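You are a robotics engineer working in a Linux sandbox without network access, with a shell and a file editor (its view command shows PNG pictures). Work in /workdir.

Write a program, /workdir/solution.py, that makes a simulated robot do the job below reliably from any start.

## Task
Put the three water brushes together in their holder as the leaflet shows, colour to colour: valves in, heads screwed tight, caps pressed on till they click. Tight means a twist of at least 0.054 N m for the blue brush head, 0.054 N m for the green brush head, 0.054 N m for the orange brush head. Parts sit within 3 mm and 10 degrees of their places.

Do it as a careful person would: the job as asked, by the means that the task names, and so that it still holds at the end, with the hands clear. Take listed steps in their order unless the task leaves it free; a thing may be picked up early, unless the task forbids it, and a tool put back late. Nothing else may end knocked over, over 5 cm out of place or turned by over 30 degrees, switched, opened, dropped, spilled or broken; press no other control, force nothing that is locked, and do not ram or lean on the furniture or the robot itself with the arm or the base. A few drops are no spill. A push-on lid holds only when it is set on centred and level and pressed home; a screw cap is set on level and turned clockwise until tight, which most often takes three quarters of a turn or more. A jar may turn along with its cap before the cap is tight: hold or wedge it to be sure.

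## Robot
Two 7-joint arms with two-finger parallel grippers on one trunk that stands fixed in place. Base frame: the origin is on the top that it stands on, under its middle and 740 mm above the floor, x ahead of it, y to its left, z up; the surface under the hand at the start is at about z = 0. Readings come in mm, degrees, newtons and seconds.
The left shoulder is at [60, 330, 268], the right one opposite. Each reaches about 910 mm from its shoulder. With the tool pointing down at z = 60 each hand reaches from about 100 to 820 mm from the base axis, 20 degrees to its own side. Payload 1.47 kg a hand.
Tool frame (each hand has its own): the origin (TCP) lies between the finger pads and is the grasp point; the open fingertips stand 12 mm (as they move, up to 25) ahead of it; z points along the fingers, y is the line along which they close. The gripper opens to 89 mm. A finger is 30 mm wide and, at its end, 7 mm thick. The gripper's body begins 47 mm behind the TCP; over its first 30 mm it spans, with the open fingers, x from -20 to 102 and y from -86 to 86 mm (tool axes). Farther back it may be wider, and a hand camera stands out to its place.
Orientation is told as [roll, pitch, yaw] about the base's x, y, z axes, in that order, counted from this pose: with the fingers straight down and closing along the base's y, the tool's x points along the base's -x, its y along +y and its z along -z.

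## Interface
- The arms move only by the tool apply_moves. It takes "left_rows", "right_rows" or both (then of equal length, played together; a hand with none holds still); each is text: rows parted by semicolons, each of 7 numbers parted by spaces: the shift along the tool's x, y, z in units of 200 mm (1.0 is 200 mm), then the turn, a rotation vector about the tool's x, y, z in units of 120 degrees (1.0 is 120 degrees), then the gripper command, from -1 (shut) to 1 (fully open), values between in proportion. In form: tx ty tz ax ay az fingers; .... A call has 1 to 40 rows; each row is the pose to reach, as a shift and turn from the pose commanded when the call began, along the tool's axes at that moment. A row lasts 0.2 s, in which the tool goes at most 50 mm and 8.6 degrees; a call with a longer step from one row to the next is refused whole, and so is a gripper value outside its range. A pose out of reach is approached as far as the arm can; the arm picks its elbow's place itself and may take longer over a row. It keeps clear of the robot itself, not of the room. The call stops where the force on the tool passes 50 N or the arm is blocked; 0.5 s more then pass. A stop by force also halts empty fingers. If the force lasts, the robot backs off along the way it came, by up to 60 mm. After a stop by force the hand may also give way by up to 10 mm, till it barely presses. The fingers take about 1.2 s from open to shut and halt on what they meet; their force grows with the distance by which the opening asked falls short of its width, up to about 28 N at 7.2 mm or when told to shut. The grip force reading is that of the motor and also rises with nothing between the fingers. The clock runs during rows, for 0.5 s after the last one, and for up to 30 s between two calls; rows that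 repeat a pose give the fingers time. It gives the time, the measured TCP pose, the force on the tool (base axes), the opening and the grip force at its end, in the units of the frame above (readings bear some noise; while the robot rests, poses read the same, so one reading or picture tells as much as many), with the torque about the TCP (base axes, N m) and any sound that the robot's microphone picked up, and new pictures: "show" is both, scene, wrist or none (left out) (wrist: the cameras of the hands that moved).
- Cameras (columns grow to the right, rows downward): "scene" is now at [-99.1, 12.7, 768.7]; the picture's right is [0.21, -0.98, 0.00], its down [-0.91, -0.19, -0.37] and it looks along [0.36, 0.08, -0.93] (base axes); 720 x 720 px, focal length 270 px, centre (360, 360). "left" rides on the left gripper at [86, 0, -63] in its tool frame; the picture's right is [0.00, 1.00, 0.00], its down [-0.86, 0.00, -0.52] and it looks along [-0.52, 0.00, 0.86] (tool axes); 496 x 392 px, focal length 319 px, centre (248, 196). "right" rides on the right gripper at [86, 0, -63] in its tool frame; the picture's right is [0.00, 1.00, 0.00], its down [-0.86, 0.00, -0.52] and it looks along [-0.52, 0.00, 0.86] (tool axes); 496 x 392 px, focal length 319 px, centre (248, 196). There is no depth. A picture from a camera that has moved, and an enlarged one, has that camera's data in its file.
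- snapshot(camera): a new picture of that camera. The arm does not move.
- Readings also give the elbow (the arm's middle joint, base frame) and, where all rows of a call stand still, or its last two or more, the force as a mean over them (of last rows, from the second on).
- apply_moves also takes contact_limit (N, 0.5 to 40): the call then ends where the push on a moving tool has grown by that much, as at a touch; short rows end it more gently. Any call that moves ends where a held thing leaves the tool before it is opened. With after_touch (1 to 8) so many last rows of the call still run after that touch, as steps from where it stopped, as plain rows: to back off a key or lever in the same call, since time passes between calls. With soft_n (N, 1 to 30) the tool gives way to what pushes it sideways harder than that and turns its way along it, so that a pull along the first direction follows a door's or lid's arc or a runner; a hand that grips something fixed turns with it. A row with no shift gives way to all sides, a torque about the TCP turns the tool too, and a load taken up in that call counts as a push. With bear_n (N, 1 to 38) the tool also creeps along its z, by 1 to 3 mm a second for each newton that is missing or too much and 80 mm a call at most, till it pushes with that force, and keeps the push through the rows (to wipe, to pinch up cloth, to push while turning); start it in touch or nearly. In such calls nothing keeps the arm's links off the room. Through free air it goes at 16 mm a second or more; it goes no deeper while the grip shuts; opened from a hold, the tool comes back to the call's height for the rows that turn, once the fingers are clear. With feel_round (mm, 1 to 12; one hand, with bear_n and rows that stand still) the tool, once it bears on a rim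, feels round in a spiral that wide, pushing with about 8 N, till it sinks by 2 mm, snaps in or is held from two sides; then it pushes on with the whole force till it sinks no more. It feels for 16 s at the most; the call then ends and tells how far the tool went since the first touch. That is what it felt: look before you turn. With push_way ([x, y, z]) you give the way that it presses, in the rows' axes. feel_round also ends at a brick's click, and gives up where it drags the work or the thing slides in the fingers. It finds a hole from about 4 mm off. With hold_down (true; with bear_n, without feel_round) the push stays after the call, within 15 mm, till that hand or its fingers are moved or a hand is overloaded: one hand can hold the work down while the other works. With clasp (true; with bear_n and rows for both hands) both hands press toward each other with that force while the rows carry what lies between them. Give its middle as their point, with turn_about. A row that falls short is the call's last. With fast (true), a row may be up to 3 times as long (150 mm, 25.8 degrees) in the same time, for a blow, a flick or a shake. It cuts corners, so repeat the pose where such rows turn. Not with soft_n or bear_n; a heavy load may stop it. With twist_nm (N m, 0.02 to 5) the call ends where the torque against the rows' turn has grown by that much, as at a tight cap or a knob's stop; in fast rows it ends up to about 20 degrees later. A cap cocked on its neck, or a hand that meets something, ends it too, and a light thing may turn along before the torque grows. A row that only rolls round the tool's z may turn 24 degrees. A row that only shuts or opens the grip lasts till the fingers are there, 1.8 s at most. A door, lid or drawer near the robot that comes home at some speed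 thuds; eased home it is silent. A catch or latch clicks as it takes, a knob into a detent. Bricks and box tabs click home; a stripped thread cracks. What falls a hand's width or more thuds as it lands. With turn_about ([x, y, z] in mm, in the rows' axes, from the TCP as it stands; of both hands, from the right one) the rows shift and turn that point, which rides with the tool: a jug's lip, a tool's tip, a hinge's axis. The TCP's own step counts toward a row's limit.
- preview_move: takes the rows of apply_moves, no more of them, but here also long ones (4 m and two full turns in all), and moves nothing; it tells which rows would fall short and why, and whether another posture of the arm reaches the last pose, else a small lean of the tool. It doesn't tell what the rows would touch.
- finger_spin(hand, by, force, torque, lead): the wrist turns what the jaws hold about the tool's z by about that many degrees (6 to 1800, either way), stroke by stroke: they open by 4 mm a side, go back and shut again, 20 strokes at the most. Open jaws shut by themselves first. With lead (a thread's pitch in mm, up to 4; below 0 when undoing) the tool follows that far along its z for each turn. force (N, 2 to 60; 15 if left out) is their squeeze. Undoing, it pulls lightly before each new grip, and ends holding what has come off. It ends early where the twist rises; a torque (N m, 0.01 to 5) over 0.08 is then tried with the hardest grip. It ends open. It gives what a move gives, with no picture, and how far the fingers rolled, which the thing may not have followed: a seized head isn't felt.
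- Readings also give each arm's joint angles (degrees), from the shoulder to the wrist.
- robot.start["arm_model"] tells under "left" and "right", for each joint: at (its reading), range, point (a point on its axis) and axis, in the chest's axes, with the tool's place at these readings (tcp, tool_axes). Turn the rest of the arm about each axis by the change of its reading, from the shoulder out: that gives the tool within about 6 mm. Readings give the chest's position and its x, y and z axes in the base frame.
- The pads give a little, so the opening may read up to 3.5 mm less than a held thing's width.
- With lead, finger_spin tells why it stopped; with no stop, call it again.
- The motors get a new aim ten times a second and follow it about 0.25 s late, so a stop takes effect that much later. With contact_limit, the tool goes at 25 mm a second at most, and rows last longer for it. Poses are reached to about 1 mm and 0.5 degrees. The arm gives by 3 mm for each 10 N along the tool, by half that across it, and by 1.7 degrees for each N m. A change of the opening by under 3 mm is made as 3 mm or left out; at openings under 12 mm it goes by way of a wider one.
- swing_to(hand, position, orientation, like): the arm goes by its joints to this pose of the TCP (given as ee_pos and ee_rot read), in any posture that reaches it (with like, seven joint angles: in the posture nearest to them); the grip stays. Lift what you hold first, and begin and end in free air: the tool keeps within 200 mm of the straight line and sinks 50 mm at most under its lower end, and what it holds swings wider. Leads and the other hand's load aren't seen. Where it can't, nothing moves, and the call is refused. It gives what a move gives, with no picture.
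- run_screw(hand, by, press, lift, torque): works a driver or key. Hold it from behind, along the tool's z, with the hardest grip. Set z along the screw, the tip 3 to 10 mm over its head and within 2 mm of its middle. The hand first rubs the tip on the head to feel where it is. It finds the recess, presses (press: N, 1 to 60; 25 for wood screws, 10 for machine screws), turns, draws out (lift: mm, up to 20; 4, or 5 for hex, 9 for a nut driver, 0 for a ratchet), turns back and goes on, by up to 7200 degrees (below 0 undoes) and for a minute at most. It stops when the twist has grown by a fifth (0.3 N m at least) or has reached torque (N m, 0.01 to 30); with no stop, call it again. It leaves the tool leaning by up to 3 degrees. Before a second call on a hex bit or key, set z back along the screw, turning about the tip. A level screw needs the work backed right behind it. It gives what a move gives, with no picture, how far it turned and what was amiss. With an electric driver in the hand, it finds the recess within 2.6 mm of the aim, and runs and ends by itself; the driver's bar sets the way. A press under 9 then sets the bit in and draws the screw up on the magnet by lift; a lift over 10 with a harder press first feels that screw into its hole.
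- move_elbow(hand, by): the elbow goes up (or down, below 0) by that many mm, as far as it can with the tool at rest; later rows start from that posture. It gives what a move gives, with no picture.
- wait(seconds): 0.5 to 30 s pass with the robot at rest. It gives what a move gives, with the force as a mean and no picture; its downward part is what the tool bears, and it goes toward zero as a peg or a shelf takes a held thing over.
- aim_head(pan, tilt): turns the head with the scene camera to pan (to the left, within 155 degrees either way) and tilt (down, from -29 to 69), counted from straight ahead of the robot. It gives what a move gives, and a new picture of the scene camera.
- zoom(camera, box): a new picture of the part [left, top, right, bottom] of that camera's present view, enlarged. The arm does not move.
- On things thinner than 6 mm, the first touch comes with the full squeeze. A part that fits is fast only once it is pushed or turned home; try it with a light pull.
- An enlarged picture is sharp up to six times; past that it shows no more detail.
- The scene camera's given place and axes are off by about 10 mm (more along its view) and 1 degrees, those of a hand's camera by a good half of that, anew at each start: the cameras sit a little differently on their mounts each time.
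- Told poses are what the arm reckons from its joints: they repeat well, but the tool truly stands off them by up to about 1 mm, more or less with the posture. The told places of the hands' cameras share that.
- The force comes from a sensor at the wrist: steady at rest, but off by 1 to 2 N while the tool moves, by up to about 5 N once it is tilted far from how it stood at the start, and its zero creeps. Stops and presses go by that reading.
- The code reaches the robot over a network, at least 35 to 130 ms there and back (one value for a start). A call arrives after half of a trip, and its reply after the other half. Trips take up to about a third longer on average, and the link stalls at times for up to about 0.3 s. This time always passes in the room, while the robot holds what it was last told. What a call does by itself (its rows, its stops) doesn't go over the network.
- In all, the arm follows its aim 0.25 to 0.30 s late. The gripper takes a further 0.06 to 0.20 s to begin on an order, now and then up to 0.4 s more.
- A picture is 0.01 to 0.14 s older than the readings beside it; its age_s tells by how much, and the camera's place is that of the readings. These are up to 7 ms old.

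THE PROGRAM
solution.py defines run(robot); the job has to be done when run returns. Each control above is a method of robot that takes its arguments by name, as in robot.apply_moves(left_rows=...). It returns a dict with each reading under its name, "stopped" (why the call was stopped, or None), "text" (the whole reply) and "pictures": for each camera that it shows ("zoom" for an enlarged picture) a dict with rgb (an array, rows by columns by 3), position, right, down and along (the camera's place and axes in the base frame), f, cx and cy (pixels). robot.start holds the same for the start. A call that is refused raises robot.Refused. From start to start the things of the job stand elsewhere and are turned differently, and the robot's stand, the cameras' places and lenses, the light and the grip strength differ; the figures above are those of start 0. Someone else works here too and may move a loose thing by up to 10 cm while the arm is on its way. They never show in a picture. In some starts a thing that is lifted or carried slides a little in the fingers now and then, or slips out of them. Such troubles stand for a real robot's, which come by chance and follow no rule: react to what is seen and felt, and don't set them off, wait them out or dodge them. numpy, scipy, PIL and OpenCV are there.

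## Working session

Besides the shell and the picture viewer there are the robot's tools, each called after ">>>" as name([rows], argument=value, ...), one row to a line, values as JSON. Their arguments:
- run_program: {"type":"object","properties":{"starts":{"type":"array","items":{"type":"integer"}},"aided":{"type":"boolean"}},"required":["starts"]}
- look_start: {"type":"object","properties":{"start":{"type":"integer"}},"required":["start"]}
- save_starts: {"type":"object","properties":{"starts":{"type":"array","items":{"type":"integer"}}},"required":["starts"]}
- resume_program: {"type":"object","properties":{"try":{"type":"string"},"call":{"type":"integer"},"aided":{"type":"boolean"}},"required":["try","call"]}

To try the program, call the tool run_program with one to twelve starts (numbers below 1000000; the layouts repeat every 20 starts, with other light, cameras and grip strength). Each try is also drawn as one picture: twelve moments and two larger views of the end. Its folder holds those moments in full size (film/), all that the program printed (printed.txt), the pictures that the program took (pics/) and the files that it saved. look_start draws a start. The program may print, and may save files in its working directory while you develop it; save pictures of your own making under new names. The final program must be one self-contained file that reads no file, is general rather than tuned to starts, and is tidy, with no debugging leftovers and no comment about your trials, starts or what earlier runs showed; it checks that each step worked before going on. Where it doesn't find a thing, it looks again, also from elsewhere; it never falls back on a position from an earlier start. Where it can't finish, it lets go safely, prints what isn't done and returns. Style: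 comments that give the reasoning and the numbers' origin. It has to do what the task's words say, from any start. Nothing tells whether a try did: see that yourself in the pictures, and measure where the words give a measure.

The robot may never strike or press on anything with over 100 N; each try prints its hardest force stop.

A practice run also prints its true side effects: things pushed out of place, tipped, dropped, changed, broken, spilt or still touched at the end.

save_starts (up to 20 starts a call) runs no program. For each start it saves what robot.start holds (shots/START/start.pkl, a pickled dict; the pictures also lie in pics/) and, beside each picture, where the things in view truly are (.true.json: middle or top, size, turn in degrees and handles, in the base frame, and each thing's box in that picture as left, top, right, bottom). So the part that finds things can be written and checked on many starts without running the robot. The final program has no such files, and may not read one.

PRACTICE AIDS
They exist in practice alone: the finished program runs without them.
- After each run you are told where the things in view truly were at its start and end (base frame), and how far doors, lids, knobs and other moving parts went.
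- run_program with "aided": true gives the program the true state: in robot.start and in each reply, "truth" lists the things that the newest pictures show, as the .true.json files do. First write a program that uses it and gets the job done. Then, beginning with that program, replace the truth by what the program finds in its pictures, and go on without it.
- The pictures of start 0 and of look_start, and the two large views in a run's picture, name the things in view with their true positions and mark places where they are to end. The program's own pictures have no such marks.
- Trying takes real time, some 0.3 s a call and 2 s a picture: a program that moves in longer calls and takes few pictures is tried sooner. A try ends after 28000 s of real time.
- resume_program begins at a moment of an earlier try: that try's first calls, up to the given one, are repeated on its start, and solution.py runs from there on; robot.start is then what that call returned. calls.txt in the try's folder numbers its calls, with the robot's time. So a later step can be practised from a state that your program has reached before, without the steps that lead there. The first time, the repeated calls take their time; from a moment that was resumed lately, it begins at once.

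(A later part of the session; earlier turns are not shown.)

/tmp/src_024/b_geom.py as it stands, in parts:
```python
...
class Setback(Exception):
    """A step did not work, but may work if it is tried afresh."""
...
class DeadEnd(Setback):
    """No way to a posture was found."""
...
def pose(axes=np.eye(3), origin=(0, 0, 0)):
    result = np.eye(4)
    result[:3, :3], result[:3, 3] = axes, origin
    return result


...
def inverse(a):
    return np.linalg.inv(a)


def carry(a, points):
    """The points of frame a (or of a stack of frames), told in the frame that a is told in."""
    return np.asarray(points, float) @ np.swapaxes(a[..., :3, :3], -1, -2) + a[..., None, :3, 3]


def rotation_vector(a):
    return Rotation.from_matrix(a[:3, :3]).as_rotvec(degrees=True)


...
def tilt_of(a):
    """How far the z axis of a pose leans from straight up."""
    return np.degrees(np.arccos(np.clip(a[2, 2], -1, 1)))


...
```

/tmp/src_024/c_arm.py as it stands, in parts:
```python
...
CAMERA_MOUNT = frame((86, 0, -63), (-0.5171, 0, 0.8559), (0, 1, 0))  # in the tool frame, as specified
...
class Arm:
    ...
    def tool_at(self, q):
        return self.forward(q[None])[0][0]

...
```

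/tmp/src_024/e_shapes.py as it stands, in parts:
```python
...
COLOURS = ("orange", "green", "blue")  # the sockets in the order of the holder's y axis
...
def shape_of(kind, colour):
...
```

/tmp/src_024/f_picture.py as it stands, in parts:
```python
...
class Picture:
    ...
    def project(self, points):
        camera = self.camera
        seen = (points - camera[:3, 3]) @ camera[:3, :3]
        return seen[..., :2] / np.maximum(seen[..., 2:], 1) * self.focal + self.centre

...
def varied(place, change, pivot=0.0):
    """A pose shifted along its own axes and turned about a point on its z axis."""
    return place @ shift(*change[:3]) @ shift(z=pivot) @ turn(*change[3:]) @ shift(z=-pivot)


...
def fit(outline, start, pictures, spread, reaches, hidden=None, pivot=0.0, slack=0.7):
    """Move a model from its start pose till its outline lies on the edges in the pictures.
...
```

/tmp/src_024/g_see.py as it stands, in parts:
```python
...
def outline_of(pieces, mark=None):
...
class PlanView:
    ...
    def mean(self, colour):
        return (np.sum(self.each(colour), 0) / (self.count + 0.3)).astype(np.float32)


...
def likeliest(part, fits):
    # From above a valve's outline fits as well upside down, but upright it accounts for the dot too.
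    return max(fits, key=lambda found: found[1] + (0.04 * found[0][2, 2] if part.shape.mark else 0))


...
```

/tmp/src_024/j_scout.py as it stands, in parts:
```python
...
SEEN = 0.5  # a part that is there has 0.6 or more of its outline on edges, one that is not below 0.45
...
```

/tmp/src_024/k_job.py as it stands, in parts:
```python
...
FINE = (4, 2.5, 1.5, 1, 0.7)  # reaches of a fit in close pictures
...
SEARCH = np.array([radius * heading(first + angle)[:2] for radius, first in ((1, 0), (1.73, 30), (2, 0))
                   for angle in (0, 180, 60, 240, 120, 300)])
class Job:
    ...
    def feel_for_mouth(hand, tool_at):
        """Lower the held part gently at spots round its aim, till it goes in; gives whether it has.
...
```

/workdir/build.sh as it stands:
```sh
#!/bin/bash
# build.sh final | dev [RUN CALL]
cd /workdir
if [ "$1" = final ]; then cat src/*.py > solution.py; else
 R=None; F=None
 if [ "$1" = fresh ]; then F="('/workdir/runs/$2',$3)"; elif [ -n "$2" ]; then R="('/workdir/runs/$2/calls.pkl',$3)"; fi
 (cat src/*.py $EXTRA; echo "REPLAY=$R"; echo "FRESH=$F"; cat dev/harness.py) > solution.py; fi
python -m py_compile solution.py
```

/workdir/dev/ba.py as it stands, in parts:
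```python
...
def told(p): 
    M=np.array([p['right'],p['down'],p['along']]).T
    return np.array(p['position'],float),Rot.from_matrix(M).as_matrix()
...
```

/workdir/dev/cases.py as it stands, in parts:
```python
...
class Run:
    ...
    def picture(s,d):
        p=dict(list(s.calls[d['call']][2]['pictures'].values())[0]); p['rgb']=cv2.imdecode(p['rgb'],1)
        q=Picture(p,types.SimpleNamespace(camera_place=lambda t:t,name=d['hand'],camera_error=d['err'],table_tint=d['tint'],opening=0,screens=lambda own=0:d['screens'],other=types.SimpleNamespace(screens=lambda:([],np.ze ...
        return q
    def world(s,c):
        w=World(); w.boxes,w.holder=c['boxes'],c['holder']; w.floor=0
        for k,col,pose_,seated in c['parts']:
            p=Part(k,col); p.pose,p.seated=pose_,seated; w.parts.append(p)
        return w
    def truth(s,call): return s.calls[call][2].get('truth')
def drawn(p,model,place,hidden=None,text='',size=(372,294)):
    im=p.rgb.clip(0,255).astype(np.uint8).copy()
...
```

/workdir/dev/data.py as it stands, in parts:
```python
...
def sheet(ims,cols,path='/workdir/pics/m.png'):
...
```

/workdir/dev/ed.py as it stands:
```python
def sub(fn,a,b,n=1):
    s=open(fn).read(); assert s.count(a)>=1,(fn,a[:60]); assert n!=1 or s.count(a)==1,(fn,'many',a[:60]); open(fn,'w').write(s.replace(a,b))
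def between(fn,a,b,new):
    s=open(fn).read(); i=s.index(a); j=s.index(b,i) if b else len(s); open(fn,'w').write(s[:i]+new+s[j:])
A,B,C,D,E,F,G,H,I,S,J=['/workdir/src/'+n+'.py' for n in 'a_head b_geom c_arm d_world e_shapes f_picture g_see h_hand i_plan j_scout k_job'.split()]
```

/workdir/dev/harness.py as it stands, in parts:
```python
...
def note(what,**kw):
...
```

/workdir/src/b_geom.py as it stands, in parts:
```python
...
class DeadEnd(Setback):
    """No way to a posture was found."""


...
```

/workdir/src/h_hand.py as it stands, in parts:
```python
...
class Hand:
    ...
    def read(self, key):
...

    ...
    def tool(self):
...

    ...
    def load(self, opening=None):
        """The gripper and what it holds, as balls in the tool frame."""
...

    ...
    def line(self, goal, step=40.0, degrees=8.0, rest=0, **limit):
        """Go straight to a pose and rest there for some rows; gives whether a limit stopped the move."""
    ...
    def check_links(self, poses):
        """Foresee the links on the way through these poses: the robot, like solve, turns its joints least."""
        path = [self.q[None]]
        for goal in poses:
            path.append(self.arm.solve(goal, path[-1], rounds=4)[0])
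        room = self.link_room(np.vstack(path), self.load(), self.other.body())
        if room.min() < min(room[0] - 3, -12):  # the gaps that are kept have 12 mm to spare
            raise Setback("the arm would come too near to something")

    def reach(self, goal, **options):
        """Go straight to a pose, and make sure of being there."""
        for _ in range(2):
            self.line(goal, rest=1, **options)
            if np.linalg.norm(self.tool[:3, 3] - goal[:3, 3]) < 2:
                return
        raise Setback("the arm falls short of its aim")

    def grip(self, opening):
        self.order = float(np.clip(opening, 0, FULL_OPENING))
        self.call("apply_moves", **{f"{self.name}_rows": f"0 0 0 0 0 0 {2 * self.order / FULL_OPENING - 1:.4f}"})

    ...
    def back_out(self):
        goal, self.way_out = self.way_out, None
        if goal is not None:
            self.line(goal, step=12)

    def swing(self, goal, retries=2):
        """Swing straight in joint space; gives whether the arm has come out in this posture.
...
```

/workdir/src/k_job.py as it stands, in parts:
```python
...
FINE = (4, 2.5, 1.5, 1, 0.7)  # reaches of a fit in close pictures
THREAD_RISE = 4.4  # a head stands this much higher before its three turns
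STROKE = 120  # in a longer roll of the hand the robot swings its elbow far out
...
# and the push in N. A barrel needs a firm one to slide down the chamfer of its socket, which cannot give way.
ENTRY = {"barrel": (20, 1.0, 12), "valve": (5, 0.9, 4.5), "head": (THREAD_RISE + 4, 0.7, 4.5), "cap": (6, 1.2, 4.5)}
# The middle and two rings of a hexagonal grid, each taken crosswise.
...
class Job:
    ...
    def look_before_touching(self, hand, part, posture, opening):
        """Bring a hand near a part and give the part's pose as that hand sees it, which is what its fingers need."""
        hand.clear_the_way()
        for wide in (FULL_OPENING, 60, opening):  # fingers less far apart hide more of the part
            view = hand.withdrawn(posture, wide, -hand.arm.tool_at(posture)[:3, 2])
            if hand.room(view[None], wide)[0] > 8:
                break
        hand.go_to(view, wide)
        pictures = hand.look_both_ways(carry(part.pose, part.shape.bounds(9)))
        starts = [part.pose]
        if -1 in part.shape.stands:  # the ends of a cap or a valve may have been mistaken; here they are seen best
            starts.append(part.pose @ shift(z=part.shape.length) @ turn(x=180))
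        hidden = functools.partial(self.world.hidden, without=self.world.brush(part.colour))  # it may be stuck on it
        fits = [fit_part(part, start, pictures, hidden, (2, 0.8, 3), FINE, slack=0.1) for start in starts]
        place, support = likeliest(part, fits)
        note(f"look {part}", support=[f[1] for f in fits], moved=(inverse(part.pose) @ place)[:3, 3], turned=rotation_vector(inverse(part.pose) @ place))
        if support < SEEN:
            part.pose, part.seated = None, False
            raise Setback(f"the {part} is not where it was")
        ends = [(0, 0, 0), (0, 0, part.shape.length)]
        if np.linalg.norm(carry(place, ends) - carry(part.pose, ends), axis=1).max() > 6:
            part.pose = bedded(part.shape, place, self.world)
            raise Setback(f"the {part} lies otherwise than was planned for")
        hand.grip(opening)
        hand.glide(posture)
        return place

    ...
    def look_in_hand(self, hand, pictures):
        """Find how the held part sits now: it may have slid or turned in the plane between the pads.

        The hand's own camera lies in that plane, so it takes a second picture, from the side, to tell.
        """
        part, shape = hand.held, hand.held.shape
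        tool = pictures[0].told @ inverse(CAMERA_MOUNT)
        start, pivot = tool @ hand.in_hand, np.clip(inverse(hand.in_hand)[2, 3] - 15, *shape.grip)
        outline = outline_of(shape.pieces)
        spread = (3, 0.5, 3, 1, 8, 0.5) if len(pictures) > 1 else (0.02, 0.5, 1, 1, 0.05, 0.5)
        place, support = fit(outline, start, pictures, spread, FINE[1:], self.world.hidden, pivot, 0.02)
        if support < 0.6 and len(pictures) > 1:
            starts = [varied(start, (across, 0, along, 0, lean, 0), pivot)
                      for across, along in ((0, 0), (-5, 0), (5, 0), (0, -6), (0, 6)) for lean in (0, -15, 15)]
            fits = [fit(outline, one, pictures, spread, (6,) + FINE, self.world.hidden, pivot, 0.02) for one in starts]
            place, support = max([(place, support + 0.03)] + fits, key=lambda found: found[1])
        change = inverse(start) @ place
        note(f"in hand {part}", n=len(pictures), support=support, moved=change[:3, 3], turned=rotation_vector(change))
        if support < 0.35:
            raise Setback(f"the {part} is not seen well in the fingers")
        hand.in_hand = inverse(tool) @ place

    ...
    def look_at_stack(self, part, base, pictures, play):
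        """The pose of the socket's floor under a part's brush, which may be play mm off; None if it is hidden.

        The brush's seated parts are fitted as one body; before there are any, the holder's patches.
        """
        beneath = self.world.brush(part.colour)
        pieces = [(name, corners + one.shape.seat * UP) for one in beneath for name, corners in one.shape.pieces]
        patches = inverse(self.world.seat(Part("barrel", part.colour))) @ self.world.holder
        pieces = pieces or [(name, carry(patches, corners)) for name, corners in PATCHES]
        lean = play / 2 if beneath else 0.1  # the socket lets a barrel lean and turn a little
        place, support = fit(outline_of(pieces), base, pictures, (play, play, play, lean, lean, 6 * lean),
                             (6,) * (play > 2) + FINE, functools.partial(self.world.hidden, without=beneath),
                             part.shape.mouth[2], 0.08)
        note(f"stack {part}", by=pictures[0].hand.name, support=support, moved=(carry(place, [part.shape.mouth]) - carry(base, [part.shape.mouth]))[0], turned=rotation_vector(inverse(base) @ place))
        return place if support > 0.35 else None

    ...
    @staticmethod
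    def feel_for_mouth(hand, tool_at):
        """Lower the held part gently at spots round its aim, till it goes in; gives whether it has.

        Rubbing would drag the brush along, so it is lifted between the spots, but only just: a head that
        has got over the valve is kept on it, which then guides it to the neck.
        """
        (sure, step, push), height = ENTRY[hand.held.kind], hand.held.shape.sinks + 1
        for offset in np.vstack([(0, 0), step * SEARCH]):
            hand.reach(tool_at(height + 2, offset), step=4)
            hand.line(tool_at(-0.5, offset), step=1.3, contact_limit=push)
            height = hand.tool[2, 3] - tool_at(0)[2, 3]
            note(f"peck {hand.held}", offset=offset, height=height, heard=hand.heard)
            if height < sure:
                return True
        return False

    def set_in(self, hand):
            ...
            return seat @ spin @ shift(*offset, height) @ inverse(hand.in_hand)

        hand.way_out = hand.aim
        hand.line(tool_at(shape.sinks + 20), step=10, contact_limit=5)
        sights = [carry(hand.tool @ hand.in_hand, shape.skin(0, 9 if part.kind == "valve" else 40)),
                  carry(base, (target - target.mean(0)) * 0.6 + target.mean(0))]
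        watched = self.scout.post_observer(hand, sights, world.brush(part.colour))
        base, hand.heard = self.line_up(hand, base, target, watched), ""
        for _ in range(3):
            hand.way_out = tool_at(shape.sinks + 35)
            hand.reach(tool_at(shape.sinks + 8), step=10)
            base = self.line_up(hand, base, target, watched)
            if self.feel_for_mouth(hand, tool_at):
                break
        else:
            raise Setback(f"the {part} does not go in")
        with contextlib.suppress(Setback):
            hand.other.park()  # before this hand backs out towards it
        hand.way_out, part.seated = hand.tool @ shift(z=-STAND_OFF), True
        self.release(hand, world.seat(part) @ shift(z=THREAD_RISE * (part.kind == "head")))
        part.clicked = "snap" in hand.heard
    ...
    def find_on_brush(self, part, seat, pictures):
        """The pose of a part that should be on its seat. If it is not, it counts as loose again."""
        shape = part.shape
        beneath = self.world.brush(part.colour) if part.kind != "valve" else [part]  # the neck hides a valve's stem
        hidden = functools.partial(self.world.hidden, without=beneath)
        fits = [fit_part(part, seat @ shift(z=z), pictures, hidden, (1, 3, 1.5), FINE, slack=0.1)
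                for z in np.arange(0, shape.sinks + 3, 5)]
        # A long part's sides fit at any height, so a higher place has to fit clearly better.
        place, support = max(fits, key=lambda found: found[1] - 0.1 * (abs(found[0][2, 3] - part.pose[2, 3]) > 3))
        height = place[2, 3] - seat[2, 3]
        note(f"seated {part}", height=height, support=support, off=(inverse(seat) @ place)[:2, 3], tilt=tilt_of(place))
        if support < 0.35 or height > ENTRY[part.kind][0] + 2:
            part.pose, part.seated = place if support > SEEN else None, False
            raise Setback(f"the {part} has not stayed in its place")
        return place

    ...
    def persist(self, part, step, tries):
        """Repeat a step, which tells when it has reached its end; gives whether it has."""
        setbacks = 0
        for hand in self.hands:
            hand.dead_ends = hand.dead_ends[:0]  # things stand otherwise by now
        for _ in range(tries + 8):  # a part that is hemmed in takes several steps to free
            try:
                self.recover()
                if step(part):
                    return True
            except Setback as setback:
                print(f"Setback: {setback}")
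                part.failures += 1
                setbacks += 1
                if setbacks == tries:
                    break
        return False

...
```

```bash
cd /workdir; export OMP_NUM_THREADS=1; cat > dev/t33.py <<'EOF'
import sys
sys.argv[0]='x'
exec(open('/workdir/dev/cases.py').read())
ims=[]
for name,calls in (('024_start20',(655,754,757)),('024_start28',(501,))):
    run=Run(name)
    for c in run.cases:
        if c['what'].startswith('in hand') and c['call'] in calls:
            f=max(c['fits'],key=lambda f:f['support']); w=run.world(c)
            print(name,c['call'],[(round(g['support'],2),round(rotation_vector(inverse(c['fits'][0]['start'])@g['place'])[1],1)) for g in c['fits']])
            for d in f['pics']:
                p=run.picture(d); im=drawn(p,f['model'],f['place'],w.hidden,f"{c['call']} {f['support']:.2f}",(496,392))
                x,y=p.project(carry(f['place'],[(0,0,22)]))[0]; x=int(np.clip(x,110,386)); y=int(np.clip(y,110,282))
                ims.append(cv2.resize(im[y-110:y+110,x-110:x+110],(380,380),interpolation=cv2.INTER_CUBIC))
sheet(ims,4)
EOF
python dev/t33.py
```

```text
024_start20 655 [(np.float64(0.38), np.float64(1.9)), (np.float64(0.49), np.float64(-1.3)), (np.float64(0.41), np.float64(5.6)), (np.float64(0.48), np.float64(-1.1)), (np.float64(0.5), np.float64(-1.7)), (np.float64(0.38), np.float64(11.8)), (np.float64(0.45), np.float64(-0.9)), (np.float64(0.32), np.float64(-8.9)), (np.float64(0.36), np.float64(7.6)), (np.float64(0.47), np.float64(-0.9)), (np.float64(0.46), np.float64(-6.8)), (np.float64(0.37), np.float64(15.1))]
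024_start20 754 [(np.float64(0.58), np.float64(-1.6)), (np.float64(0.58), np.float64(-1.7)), (np.float64(0.48), np.float64(1.5)), (np.float64(0.58), np.float64(-1.7)), (np.float64(0.5), np.float64(-3.8)), (np.float64(0.35), np.float64(18.4)), (np.float64(0.58), np.float64(-1.7)), (np.float64(0.42), np.float64(-5.7)), (np.float64(0.57), np.float64(-0.7)), (np.float64(0.58), np.float64(-1.7)), (np.float64(0.58), np.float64(-1.9)), (np.float64(0.57), np.float64(-1.0))]
024_start20 757 [(np.float64(0.46), np.float64(-1.1)), (np.float64(0.48), np.float64(-2.0)), (np.float64(0.4), np.float64(3.8)), (np.float64(0.47), np.float64(-1.7)), (np.float64(0.52), np.float64(-8.2)), (np.float64(0.46), np.float64(4.4)), (np.float64(0.47), np.float64(-1.5)), (np.float64(0.35), np.float64(-11.3)), (np.float64(0.44), np.float64(-0.5)), (np.float64(0.47), np.float64(-1.2)), (np.float64(0.5), np.float64(-6.0)), (np.float64(0.46), np.float64(-1.0))]
024_start28 501 [(np.float64(0.48), np.float64(-2.1)), (np.float64(0.46), np.float64(-5.3)), (np.float64(0.45), np.float64(-1.4)), (np.float64(0.48), np.float64(-2.2)), (np.float64(0.47), np.float64(-7.6)), (np.float64(0.33), np.float64(14.6)), (np.float64(0.49), np.float64(-2.2)), (np.float64(0.36), np.float64(-11.1)), (np.float64(0.35), np.float64(6.7)), (np.float64(0.48), np.float64(-2.2)), (np.float64(0.46), np.float64(-5.6)), (np.float64(0.48), np.float64(-2.0))]
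```

View /workdir/pics/m.png

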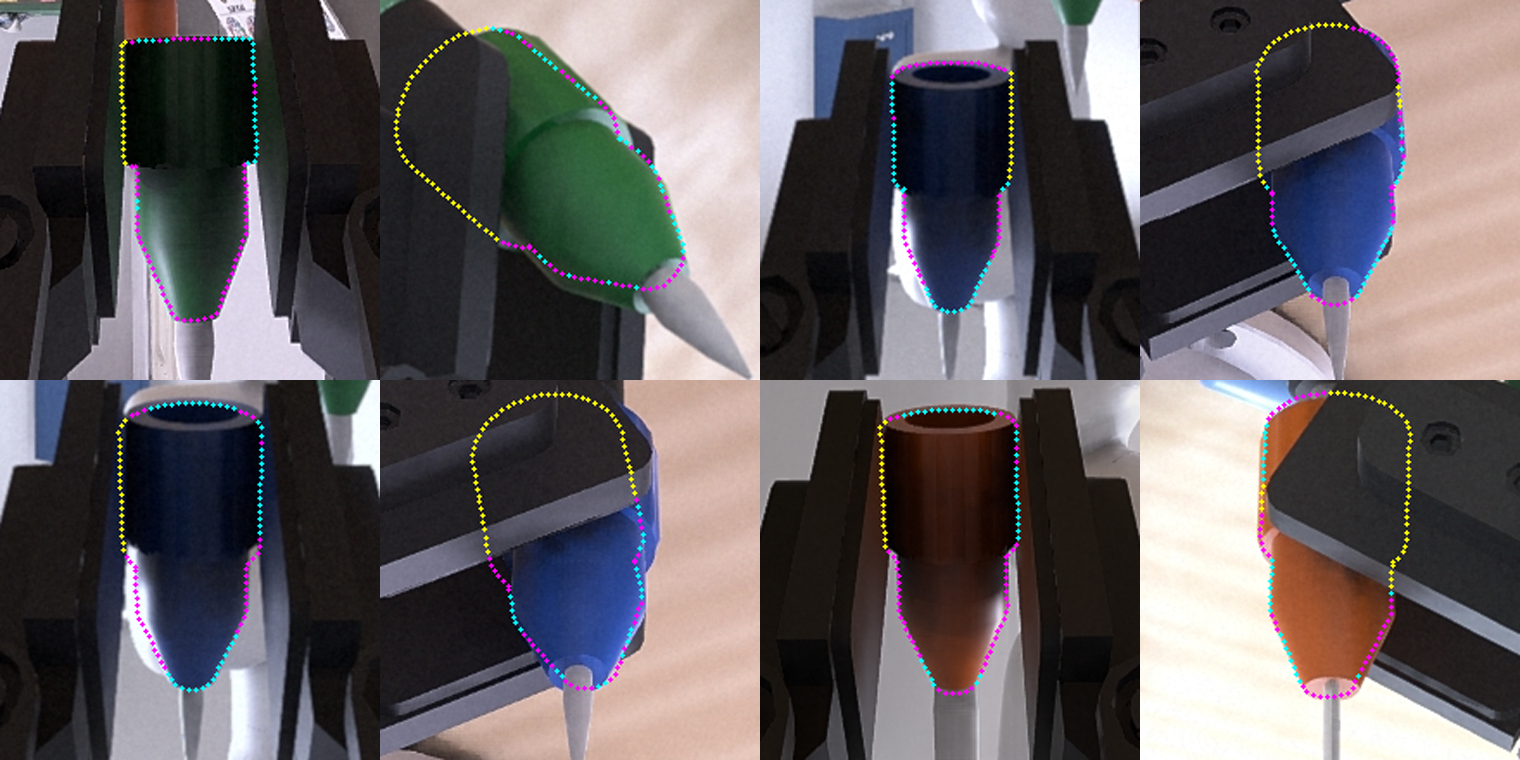

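```bash
cd /workdir; export OMP_NUM_THREADS=1; cat > dev/t34.py <<'EOF'
import sys
sys.argv[0]='x'
exec(open('/workdir/dev/cases.py').read())
def held_truth(run,call,kind,P):
    ts=[t for t in run.truth(call) or [] if kind in t['name']]
    return min(ts,key=lambda t:np.linalg.norm(np.subtract(t['centre'],P)),default=None)
for name in sys.argv[1:]:
    run=Run(name); out=[]; seq=None
    for k,c in enumerate(run.cases):
        if c['what'].startswith('look'): seq=None
        if c['what'].startswith('in hand'):
            kind=[x for x in ('barrel','valve','head','cap') if x in c['what']][0]; f=c['fits'][0]
            if seq is None:
                seq=[kind[0]]; out.append(seq); P=carry(f['start'],[(0,0,shape_of(kind,'blue').length/2)])[0]
                t=held_truth(run,c['call'],kind,P); seq.append('%s'%(t and t['tilt']))
            seq.append('%+.1f'%c['kw']['turned'][1])
        if c['what'].startswith('peck') and seq and not np.any(c['kw']['offset']):
            t=held_truth(run,c['call']-1,kind,P); seq.append('=%s'%(t and t['tilt']))
    print(name[4:],' | '.join(' '.join(s) for s in out))
EOF
for r in 20 21 22 27 28 29; do python dev/t34.py 024_start$r & done; wait
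```

```text
start20 b 1 +1.4 +0.0 =0 | b 0 +0.5 +0.0 =0 | b 0 -0.2 +0.0 =0 | v 1 +0.7 +1.5 =1 | v 2 +1.2 +1.3 =0 | v 1 +4.4 +2.2 =6 | h 1 +0.9 -0.4 =1 | h 1 -3.6 -1.7 =5 | h 2 -1.6 -8.2 | h 1 -0.0 -3.0 =3 | c 0 +0.5 +0.1 =1 | c 0 +0.6 -0.8 =1 | c 0 +0.5 +0.0 =0
start27 b 0 +0.7 +0.1 =0 | b 0 -0.1 +0.1 =0 | b 0 +0.1 -0.0 =0 | v 2 +2.5 +0.1 =1 | v 2 -0.7 -1.1 =0 | v 0 -1.1 +0.5 =0 | h 1 -0.8 +0.4 =1 | h 2 -0.3 -0.7 =1 | h 0 -0.2 -0.3 =0 | c 1 +1.3 +0.6 =1 | c 2 +1.8 +0.0 =0 | c 0 +0.7 -0.1 =0
start29 b 1 +0.0 +0.0 =1 | b 1 +1.0 -0.0 =0 | b 1 +1.2 +0.0 =0 | v 2 -0.7 -0.3 =2 -0.8 =2 | v 2 +1.4 -0.1 =1 | v 3 +3.0 +1.1 =3 | v 3 +3.2 -2.2 =1 | h 1 -0.5 -0.0 =0 | h 0 -0.6 -0.0 =0 | h 1 -1.6 +0.8 =1 | c 0 -0.7 +2.1 =1 | c 1 -2.0 +0.2 =1 | c 1 -2.7 +0.6 =1
start28 b 2 -0.0 +0.0 =1 | b 0 -0.0 +0.0 =0 | b 0 -0.1 +0.7 =1 | v 2 -5.8 +0.0 =3 | v 1 +0.4 -1.0 =1 | v 1 +0.1 -0.7 =1 | h 0 +0.5 -2.1 =2 | h 1 -0.4 -1.6 =1 | h 4 -3.7 +0.1 =1 | h 2 -2.8 -0.2 =0 | c 1 +0.6 +0.2 =1 | c 1 -0.4 -0.3 =1 | c 0 +0.3 -0.4 =0
start22 b 0 +0.0 +0.0 =1 | b 0 +0.1 +0.1 =0 | b 1 +1.0 +0.1 =0 | v 2 +0.2 +0.7 =1 | v 1 +0.2 -0.1 =1 | v 1 +0.3 +0.1 =1 | h 1 -2.5 +0.3 =0 | h 0 +0.1 +0.3 =0 | h 1 +0.6 -0.1 =1 | c 0 -0.3 -0.0 =0 | c 1 -1.0 -0.1 =0 | c 1 +0.1 -0.0 =1
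start21 b 4 +4.2 +0.0 =0 | b 2 +1.7 -0.0 =1 | b 0 +0.2 -0.1 =0 | v 2 +2.7 +0.3 =1 | v 2 +3.3 -0.4 =1 | v 3 +7.9 -0.0 =5 | h 2 -3.7 +2.3 =1 | h 1 +0.7 +0.1 =2 | h 2 -1.0 -2.0 =1 | c 1 +0.3 +0.0 =0 | c 1 +0.7 -0.3 =1 | c 0 +0.6 -0.0 =1 -0.0 =1 -0.0 =1
```

```bash
cd /workdir; export OMP_NUM_THREADS=1; cat > dev/t35.py <<'EOF'
import sys
sys.argv[0]='x'
exec(open('/workdir/dev/cases.py').read())
name=sys.argv[1]; run=Run(name); out=[]; prior=None
VAR={'old':((3,0.5,3,1,8,0.5),0.03,0.6),'m.1':((3,0.5,3,1,8,0.5),0.1,0.6),'t2':((2,0.5,2,1,2,0.5),0.1,0.6),'t1':((1.5,0.5,1.5,0.5,1,0.5),0.1,0.6),'t.5':((1,0.5,1,0.5,0.5,0.5),0.1,0.6),'t.3':((0.5,0.5,0.5,0.3,0.3,0.5),0.1,0.6),'none':((.01,)*6,9,0)}
for k,c in enumerate(run.cases):
    if c['what'].startswith('look'): prior=None
    if c['what'].startswith('stack') and c['fits'][-1]['spread'][0]==0.3: st=c
    if c['what'].startswith('in hand') and c['kw']['n']==2:
        kind=[x for x in ('barrel','valve','head','cap') if x in c['what']][0]; sh=shape_of(kind,'blue'); f=c['fits'][0]; col=[x for x in COLOURS if x in c['what']][0]
        pics=[run.picture(d) for d in f['pics']]; tool=pics[0].told@inverse(CAMERA_MOUNT); w=run.world(c)
        if prior is None:
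            if len(c['fits'])>=12: continue_=1
            prior={v:None for v in VAR}
            # the start of the default fit: undo the recorded change
            best=[g for g in c['fits'] if abs(g['support']-c['kw']['support'])<1e-9 or abs(g['support']+0.03-c['kw']['support'])<1e-9]
            if len(c['fits'])==1: s0=f['start']
            else: s0=c['fits'][0]['start']@inverse(varied(np.eye(4),(-5,0,0,0,0,0),f['pivot']))
            prior={v:inverse(tool)@s0 for v in VAR}
        P=carry(tool@prior['none'],[(0,0,sh.length/2)])[0]
        ts=[t for t in run.truth(c['call']) if kind in t['name']]; t=min(ts,key=lambda t:np.linalg.norm(np.subtract(t['centre'],P)),default=None)
        under=[u for u in run.truth(c['call']) if u['name']==f"{col} brush {'head' if kind=='cap' else 'barrel'}"]
        ol=outline_of(**f['model']); alts=None; row={}
        for v,(spread,margin,thr) in VAR.items():
            start=tool@prior[v]
            place,su=fit(ol,start,pics,spread,FINE[1:],w.hidden,f['pivot'],0.02)
            if su<thr:
                if alts is None:
                    starts=[varied(start,(a,0,b,0,l,0),f['pivot']) for a,b in ((0,0),(-5,0),(5,0),(0,-6),(0,6)) for l in (0,-15,15)]
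                    alts=[fit(ol,o,pics,(3,0.5,3,1,8,0.5),(6,)+FINE,w.hidden,f['pivot'],0.02) for o in starts]
                place,su=max([(place,su+margin)]+alts,key=lambda x:x[1])
            prior[v]=inverse(tool)@place
            lat=np.nan
            if under and kind!='barrel':
                zc=(84.6+27.5) if kind=='cap' else 48.25
                lat=(carry(place,[(0,0,sh.length/2)])[0]-carry(st['fits'][-1]['place'],[(0,0,zc)])[0]-np.subtract(t['centre'],under[0]['centre']))
            row[v]=(tilt_of(place)-t['tilt'],lat,su)
        out.append((kind,c['call'],row))
pickle.dump(out,open(f'/tmp/t35_{name}.pkl','wb'))
EOF
nproc; time (for r in 20 21 22 27 28 29; do python dev/t35.py 024_start$r & done; wait)
cat > dev/t35b.py <<'EOF'
import pickle,glob,numpy as np
rows=[r for f in sorted(glob.glob('/tmp/t35_*.pkl')) for r in pickle.load(open(f,'rb'))]
for kind in ('barrel','valve','head','cap'):
    rs=[r[2] for r in rows if r[0]==kind]; print(kind,len(rs))
    for v in rs[0]:
        t=np.array([r[v][0] for r in rs]); l=np.array([r[v][1] for r in rs if np.ndim(r[v][1])]).reshape(-1,3)
        print('  %-5s tilt rms %.1f max %.1f'%(v,np.sqrt((t**2).mean()),np.abs(t).max()),'' if not len(l) else 'xy rms %.2f max %.1f z mean %.1f sd %.1f'%(np.sqrt((l[:,:2]**2).sum(1).mean()),np.linalg.norm(l[:,:2],axis=1).max(),l[:,2].mean(),l[:,2].std()))
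EOF
python dev/t35b.py
```

```text
1
barrel 30
  old   tilt rms 0.3 max 0.7 
  m.1   tilt rms 0.3 max 0.7 
  t2    tilt rms 0.3 max 0.7 
  t1    tilt rms 0.3 max 0.7 
  t.5   tilt rms 0.3 max 0.8 
  t.3   tilt rms 0.4 max 1.1 
  none  tilt rms 1.3 max 4.4 
valve 39
  old   tilt rms 1.7 max 4.8 xy rms 0.82 max 1.5 z mean 0.7 sd 0.4
  m.1   tilt rms 1.3 max 3.7 xy rms 0.80 max 1.5 z mean 0.7 sd 0.4
  t2    tilt rms 1.2 max 2.5 xy rms 0.78 max 1.2 z mean 0.7 sd 0.4
  t1    tilt rms 1.7 max 4.8 xy rms 0.80 max 1.2 z mean 0.7 sd 0.4
  t.5   tilt rms 1.5 max 2.9 xy rms 0.77 max 1.2 z mean 0.7 sd 0.5
  t.3   tilt rms 1.7 max 4.8 xy rms 0.81 max 1.2 z mean 0.7 sd 0.5
  none  tilt rms 1.5 max 3.1 xy rms 1.39 max 3.9 z mean 0.9 sd 0.9
head 40
  old   tilt rms 1.6 max 8.2 xy rms 0.83 max 2.1 z mean 0.5 sd 0.7
  m.1   tilt rms 0.8 max 1.9 xy rms 0.84 max 2.1 z mean 0.4 sd 0.7
  t2    tilt rms 0.7 max 1.9 xy rms 0.87 max 2.1 z mean 0.5 sd 0.7
  t1    tilt rms 0.8 max 1.9 xy rms 0.89 max 2.1 z mean 0.5 sd 0.7
  t.5   tilt rms 1.0 max 2.2 xy rms 0.88 max 2.1 z mean 0.5 sd 0.7
  t.3   tilt rms 1.7 max 8.2 xy rms 0.89 max 2.0 z mean 0.4 sd 0.7
  none  tilt rms 1.4 max 3.9 xy rms 1.15 max 2.5 z mean -0.1 sd 0.9
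cap 37
  old   tilt rms 0.6 max 1.6 xy rms 0.60 max 1.2 z mean -0.3 sd 1.0
  m.1   tilt rms 0.6 max 1.4 xy rms 0.62 max 1.3 z mean -0.3 sd 1.0
  t2    tilt rms 0.5 max 0.9 xy rms 0.62 max 1.3 z mean -0.3 sd 1.0
  t1    tilt rms 0.5 max 1.6 xy rms 0.60 max 1.2 z mean -0.3 sd 1.0
  t.5   tilt rms 0.5 max 1.0 xy rms 0.61 max 1.2 z mean -0.2 sd 0.6
  t.3   tilt rms 0.7 max 1.6 xy rms 0.61 max 1.2 z mean -0.2 sd 0.6
  none  tilt rms 0.8 max 1.9 xy rms 1.32 max 3.1 z mean -0.4 sd 0.7
real	1m18.819s
user	2m29.571s
sys	0m4.062s
```

```bash
cd /workdir; python - <<'EOF'
exec(open('dev/ed.py').read())
between(J,"        spread = (3, 0.5, 3, 1, 8, 0.5) if len(pictures) > 1","        change = inverse(start) @ place\n",
'''        spread = (2, 0.5, 2, 1, 2, 0.5) if len(pictures) > 1 else (0.02, 0.5, 1, 1, 0.05, 0.5)
        place, support = fit(outline, start, pictures, spread, FINE[1:], self.world.hidden, pivot, 0.02)
        if support < 0.6 and len(pictures) > 1:
            # It may have slid a long way, but glare lowers the support too, so another pose has to fit far better.
            starts = [varied(start, (across, 0, along, 0, lean, 0), pivot)
                      for across, along in ((0, 0), (-5, 0), (5, 0), (0, -6), (0, 6)) for lean in (0, -15, 15)]
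            fits = [fit(outline, one, pictures, (3, 0.5, 3, 1, 8, 0.5), (6,) + FINE, self.world.hidden, pivot, 0.02)
                    for one in starts]
            place, support = max([(place, support)] + fits, key=lambda found: found[1] + 0.1 * (found[0] is place))
''')
sub(J,'''        if support < 0.35:
            raise Setback(f"the {part} is not seen well''','''        if support < THERE - 0.03:
            raise Setback(f"the {part} is not seen well''')
sub(J,'''        if support < SEEN:
            part.pose, part.seated = None, False''','''        if support < THERE:
            part.pose, part.seated = None, False''')
sub(J,"return place if support > 0.35 else None","return place if support > THERE else None")
sub(J,"if support < 0.35 or height >","if support < THERE or height >")
sub(J,"if support < THERE - 0.03:","if support < THERE:")
sub(J,'''THREAD_RISE = 4.4''','''THERE = 0.35  # support that confirms a part where it is expected; an outline on nothing gets up to 0.25
THREAD_RISE = 4.4''')
sub(J,'"cap": (6, 1.2, 4.5)}','"cap": (8, 1.2, 4.5)}')
sub(J,"def feel_for_mouth(hand, tool_at):","def feel_for_mouth(hand, tool_at, width):")
sub(J,"np.vstack([(0, 0), step * SEARCH])","np.vstack([(0, 0), width * step * SEARCH])")
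sub(J,'''        for _ in range(3):
            hand.way_out = tool_at(shape.sinks + 35)''','''        for width in (1, 1.5, 0.7):  # each search tries other spots
            hand.way_out = tool_at(shape.sinks + 35)''')
sub(J,"if self.feel_for_mouth(hand, tool_at):","if self.feel_for_mouth(hand, tool_at, width):")
between(H,"    def reach(self, goal, **options):","    def grip(self",'''    def reach(self, goal, **options):
        """Go straight to a pose, and make sure of being there: each stop lets the commanded pose creep a little."""
        for allowed in (0.9, 2):
            self.line(goal, rest=1, **options)
            if np.linalg.norm(self.tool[:3, 3] - goal[:3, 3]) < allowed:
                return
            self.aim = pose(self.aim[:3, :3], self.tool[:3, 3])
        raise Setback("the arm falls short of its aim")

''')
EOF
grep -n "SEEN" src/*.py | cut -c1-160; cat src/j_scout.py
```

```text
src/j_scout.py:11:SEEN = 0.5  # a part that is there has 0.6 or more of its outline on edges, one that is not below 0.45
src/j_scout.py:68:                    if fit_part(part, part.pose, pictures, world.hidden, (1, 1, 2), (2.5, 1.5))[1] < SEEN:
src/j_scout.py:163:        part.pose = bedded(part.shape, place, world) if support > SEEN else None
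src/j_scout.py:164:        return support > SEEN
src/k_job.py:269:            part.pose, part.seated = place if support > SEEN else None, False

# ---------------------------------------------------------------------------------------------------
# Going round to look
# ---------------------------------------------------------------------------------------------------

# Where a camera stands (x, y, z) and the places (x, y) that it is aimed at. The first round covers the
# table within the arms' reach twice over; the second looks from nearer the robot and from the sides.
ROUNDS = ([((x, y, 410), [(440, y), (210, y)]) for x, y in ((380, 340), (370, 170), (370, 30), (380, -140))],
          [((x, y, 360), [(x + 190, y), (x - 60, y + aside)])
           for x, y, aside in ((290, 420, 20), (230, 210, 0), (230, 20, 0), (260, -200, -60))])
SEEN = 0.5  # a part that is there has 0.6 or more of its outline on edges, one that is not below 0.45


class Scout:
    """Keeps the map of the table and the poses of the loose parts up to date."""

    def __init__(self, world, hands):
        self.world, self.hands = world, hands

    def by_reach(self, point):
        """The hands, the one on that side first. The work lies about 100 mm left of the robot's middle."""
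        return self.hands if point[1] > 100 else self.hands[::-1]

    def wide_pictures(self, stations):
        pictures = []
        for eye, aims in stations:
            hand = self.by_reach(eye)[0]
            for aim in aims:
                posture, _ = hand.viewpoint(np.array(eye, float), (*aim, 0))
                if posture is not None:
                    with contextlib.suppress(Setback):  # the other pictures overlap this one
                        hand.go_to(posture, FULL_OPENING)
                        pictures.append(hand.picture())
        return pictures

    def set_up(self, pictures):
        """Learn the table's tint and the cameras' true places, and find the holder."""
        world, own = self.world, [[p for p in pictures if p.hand is hand] for hand in self.hands]
        table = np.dstack([MAP_POINTS, np.zeros(MAP_SHAPE)])[50:210:4, 75:435:4]  # mostly bare, near the robot
        for hand, some in zip(self.hands, own):
            hand.table_tint = np.median(np.vstack([tint(p.sample(p.rgb, p.project(table)))[p.inside(p.project(table))]
                                                   for p in some]), 0)
            calibrate(hand, some)
        holder = find_fixture(PATCHES, 2 * HOLDER_HALF[2], pictures, world, range(0, 360, 6))
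        if holder is not None:
            add_holder(world, holder)
            board = find_fixture(BOARD, BOARD_HALF[2], pictures, world, range(0, 180, 6))
            landmarks = [(outline_of(PATCHES), holder)] + [(outline_of(BOARD), board)] * (board is not None)
            for hand, some in zip(self.hands, own):
                calibrate(hand, some, landmarks, world.hidden)
            add_holder(world, find_fixture(PATCHES, 2 * HOLDER_HALF[2], pictures, world, range(0, 360, 6)))

    def survey(self, wanted):
        """Map the table, check the known parts and find the lost ones; look from elsewhere for the wanted ones."""
        world, pictures = self.world, []
        for stations in ROUNDS:
            pictures += self.wide_pictures(stations)
            if world.holder is None:
                self.set_up(pictures)
            if world.holder is None:
                continue
            world.boxes = {name: box for name, box in world.boxes.items() if not name.startswith(("board", "peg"))}
            board = find_fixture(BOARD, BOARD_HALF[2], pictures, world, range(0, 180, 6))
            if board is not None:
                add_board(world, board, pictures)
            for part in world.parts:
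                if part.pose is not None and not part.seated:
                    if fit_part(part, part.pose, pictures, world.hidden, (1, 1, 2), (2.5, 1.5))[1] < SEEN:
                        part.pose = None
            map_table(world, pictures)
            self.find_lost(Search(pictures, world))
            map_clutter(world)
            if all(part.pose is not None for part in wanted):
                return
        raise Setback("the holder is not to be seen" if world.holder is None else
                      "not to be seen: " + ", ".join(str(part) for part in wanted if part.pose is None))

    def find_lost(self, search):
        """Give each lost part its likeliest place, then go and look closely; if it is not there, try the next."""
        held, choices = [hand.held for hand in self.hands], {}
        lost = [part for part in self.world.parts if part.pose is None and part not in held]
        for part in sorted(lost, key=lambda one: one.kind == "valve"):  # other parts have dark spots too
            choices[part] = []
            for score, foot, yaw in search.spots(part):
                place, support = best_pose(part, foot, yaw, search.pictures, self.world)
                choices[part].append((support + score / 2, place))
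                if support > 0.7 and score > 0.55:
                    break
            choices[part].sort(key=lambda choice: -choice[0])
            part.pose = choices[part][0][1] if choices[part] else None
        for part in sorted((one for one in lost if one.pose is not None), key=lambda one: -one.middle[1]):
            if self.inspect(part):
                continue
            first = carry(choices[part][0][1], [part.shape.length / 2 * UP])[0]
            for _, foot, yaw in [spot for spot in search.spots(part) if np.linalg.norm(spot[1] - first) > 20][:4]:
                part.pose, support = best_pose(part, foot, yaw, search.pictures, self.world)
                if support > 0.3 and self.inspect(part):
                    break
                part.pose = None

    def take_view(self, hands, middle, ways, sights, without=(), beside=None):
        """Bring a camera to where it sees middle well; gives its hand, or None. The ways to the eye are (vector, cost).

        Each of the sights, sets of points, should be mostly in view. Beside is a hand that stays where it is.
        """
        world, rated, views = self.world, [], []
        screens, other = NO_SCREENS, None
        if beside is not None:
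            screens, other = beside.screens(), beside.body()
            other = np.vstack([other + (0, 0, -30, 0), other + (0, 0, 30, 0)])  # it will still rise and sink
        for way, cost in ways:
            eye = middle + way
            if world.distance(eye[None]) > 35 and world.fixed_distance(np.linspace(middle + way / 3, eye, 8)).min() > 0:
                if other is None or gap_between(np.r_[eye, 30][None], other) > ARM_GAP:
                    hidden = [world.blocked(points, eye, screens, without).mean() for points in sights]
                    rated.append((cost + 12 * sum(share ** 2 for share in hidden), eye))
        rated = [(cost, eye, hand) for cost, eye in sorted(rated, key=lambda option: option[0])[:40]
                 for hand in hands if np.linalg.norm(eye - hand.arm.shoulder) < 850]
        for _ in range(4):
            # A posture costs at least about 2.5, so the eyes that cannot come out best need no posture yet.
            while rated and rated[0][0] + 2.5 < min((view[0] for view in views), default=np.inf):
                cost, eye, hand = rated.pop(0)
                posture, strain = hand.viewpoint(eye, middle, other)
                if posture is not None:
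                    views = sorted(views + [(cost + strain, hand, posture)], key=lambda view: view[0])
            if views:
                _, hand, posture = views.pop(0)
                with contextlib.suppress(Setback):
                    (hand.go_to if beside is None else hand.travel)(posture, FULL_OPENING)
                    return hand
        return None

    def close_picture(self, around, ways, sights, without=()):
        middle = around.mean(0)
        hand = self.take_view(self.by_reach(middle), middle, ways, sights, without)
        if hand is None:
            raise Setback("no camera can be brought near")
        return hand.picture(around)

    def post_observer(self, hand, sights, without):
        """Bring the other camera to where it sees what this hand's own cannot: how far off things are."""
        middle = np.vstack(sights).mean(0)
        sight_line = unit(middle - (hand.tool @ CAMERA_MOUNT)[:3, 3])
        ways = [(distance * direction(azimuth, rise), 10 * (direction(azimuth, rise) @ sight_line) ** 2 + distance / 200)
                for azimuth in range(0, 360, 15) for rise in (6, 16, 28, 42) for distance in (280, 360, 450)]
        ways = [way for way in ways if way[1] < 9]
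        return self.take_view([hand.other], middle, ways, sights, without, hand) is not None

    def inspect(self, part, doubt=0.0):
        """Look at a part from both ends and set its pose right; forget it if it is not within doubt mm of there."""
        world, middle, yaw = self.world, part.middle, part.yaw
        around = middle + (part.shape.length / 2 + 14 + doubt) * np.vstack([np.eye(3), -np.eye(3)])
        slants = ((40, 55, 0), (-40, 55, 0), (0, 62, 0.5), (40, 72, 1), (-40, 72, 1), (0, 85, 2))  # swing, rise, cost
        pictures = [self.close_picture(around, [(260 * direction(yaw + side + swing, rise), cost) for swing, rise, cost in slants],
                                       [carry(part.pose, part.shape.balls[:, :3]) + 3 * UP]) for side in (0, 180)]
        feet = [middle] + [middle + doubt * heading(angle) for angle in range(0, 360, 60) if doubt]
        fits = [fit_part(part, part.pose, pictures, world.hidden, (3, 2, 8), (4, 2.5, 1.5, 1, 0.7))]
        for foot in feet:
            fits.append(best_pose(part, np.r_[foot[:2], world.ground(foot[:2])], yaw, pictures, world))
            if fits[-1][1] > 0.75:
                break
        place, support = likeliest(part, fits)
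        part.pose = bedded(part.shape, place, world) if support > SEEN else None
        return support > SEEN
```

```bash
cd /workdir; python - <<'EOF'
exec(open('dev/ed.py').read())
sub(H,'raise Setback("the arm would come too near to something")','raise DeadEnd("the arm would come too near to something")')
sub(H,'''        if goal is not None:
            self.line(goal, step=12)
''','''        if goal is not None:
            with contextlib.suppress(DeadEnd):  # then the next journey begins by rising as far as there is room
                self.line(goal, step=12)
''')
sub(B,'"""No way to a posture was found."""','"""No clear way to a pose or a posture was found."""')
sub(J,"            except Setback as setback:\n","            except (Setback, ValueError) as setback:  # a picture that shows nothing leaves nothing to compute with\n")
sub(S,"        place, support = likeliest(part, fits)\n","        place, support = likeliest(part, fits)\n        note(f\"inspect {part}\", support=support)\n")
EOF
./build.sh dev; cp -r src /tmp/src_025
```

```text
(no output)
```

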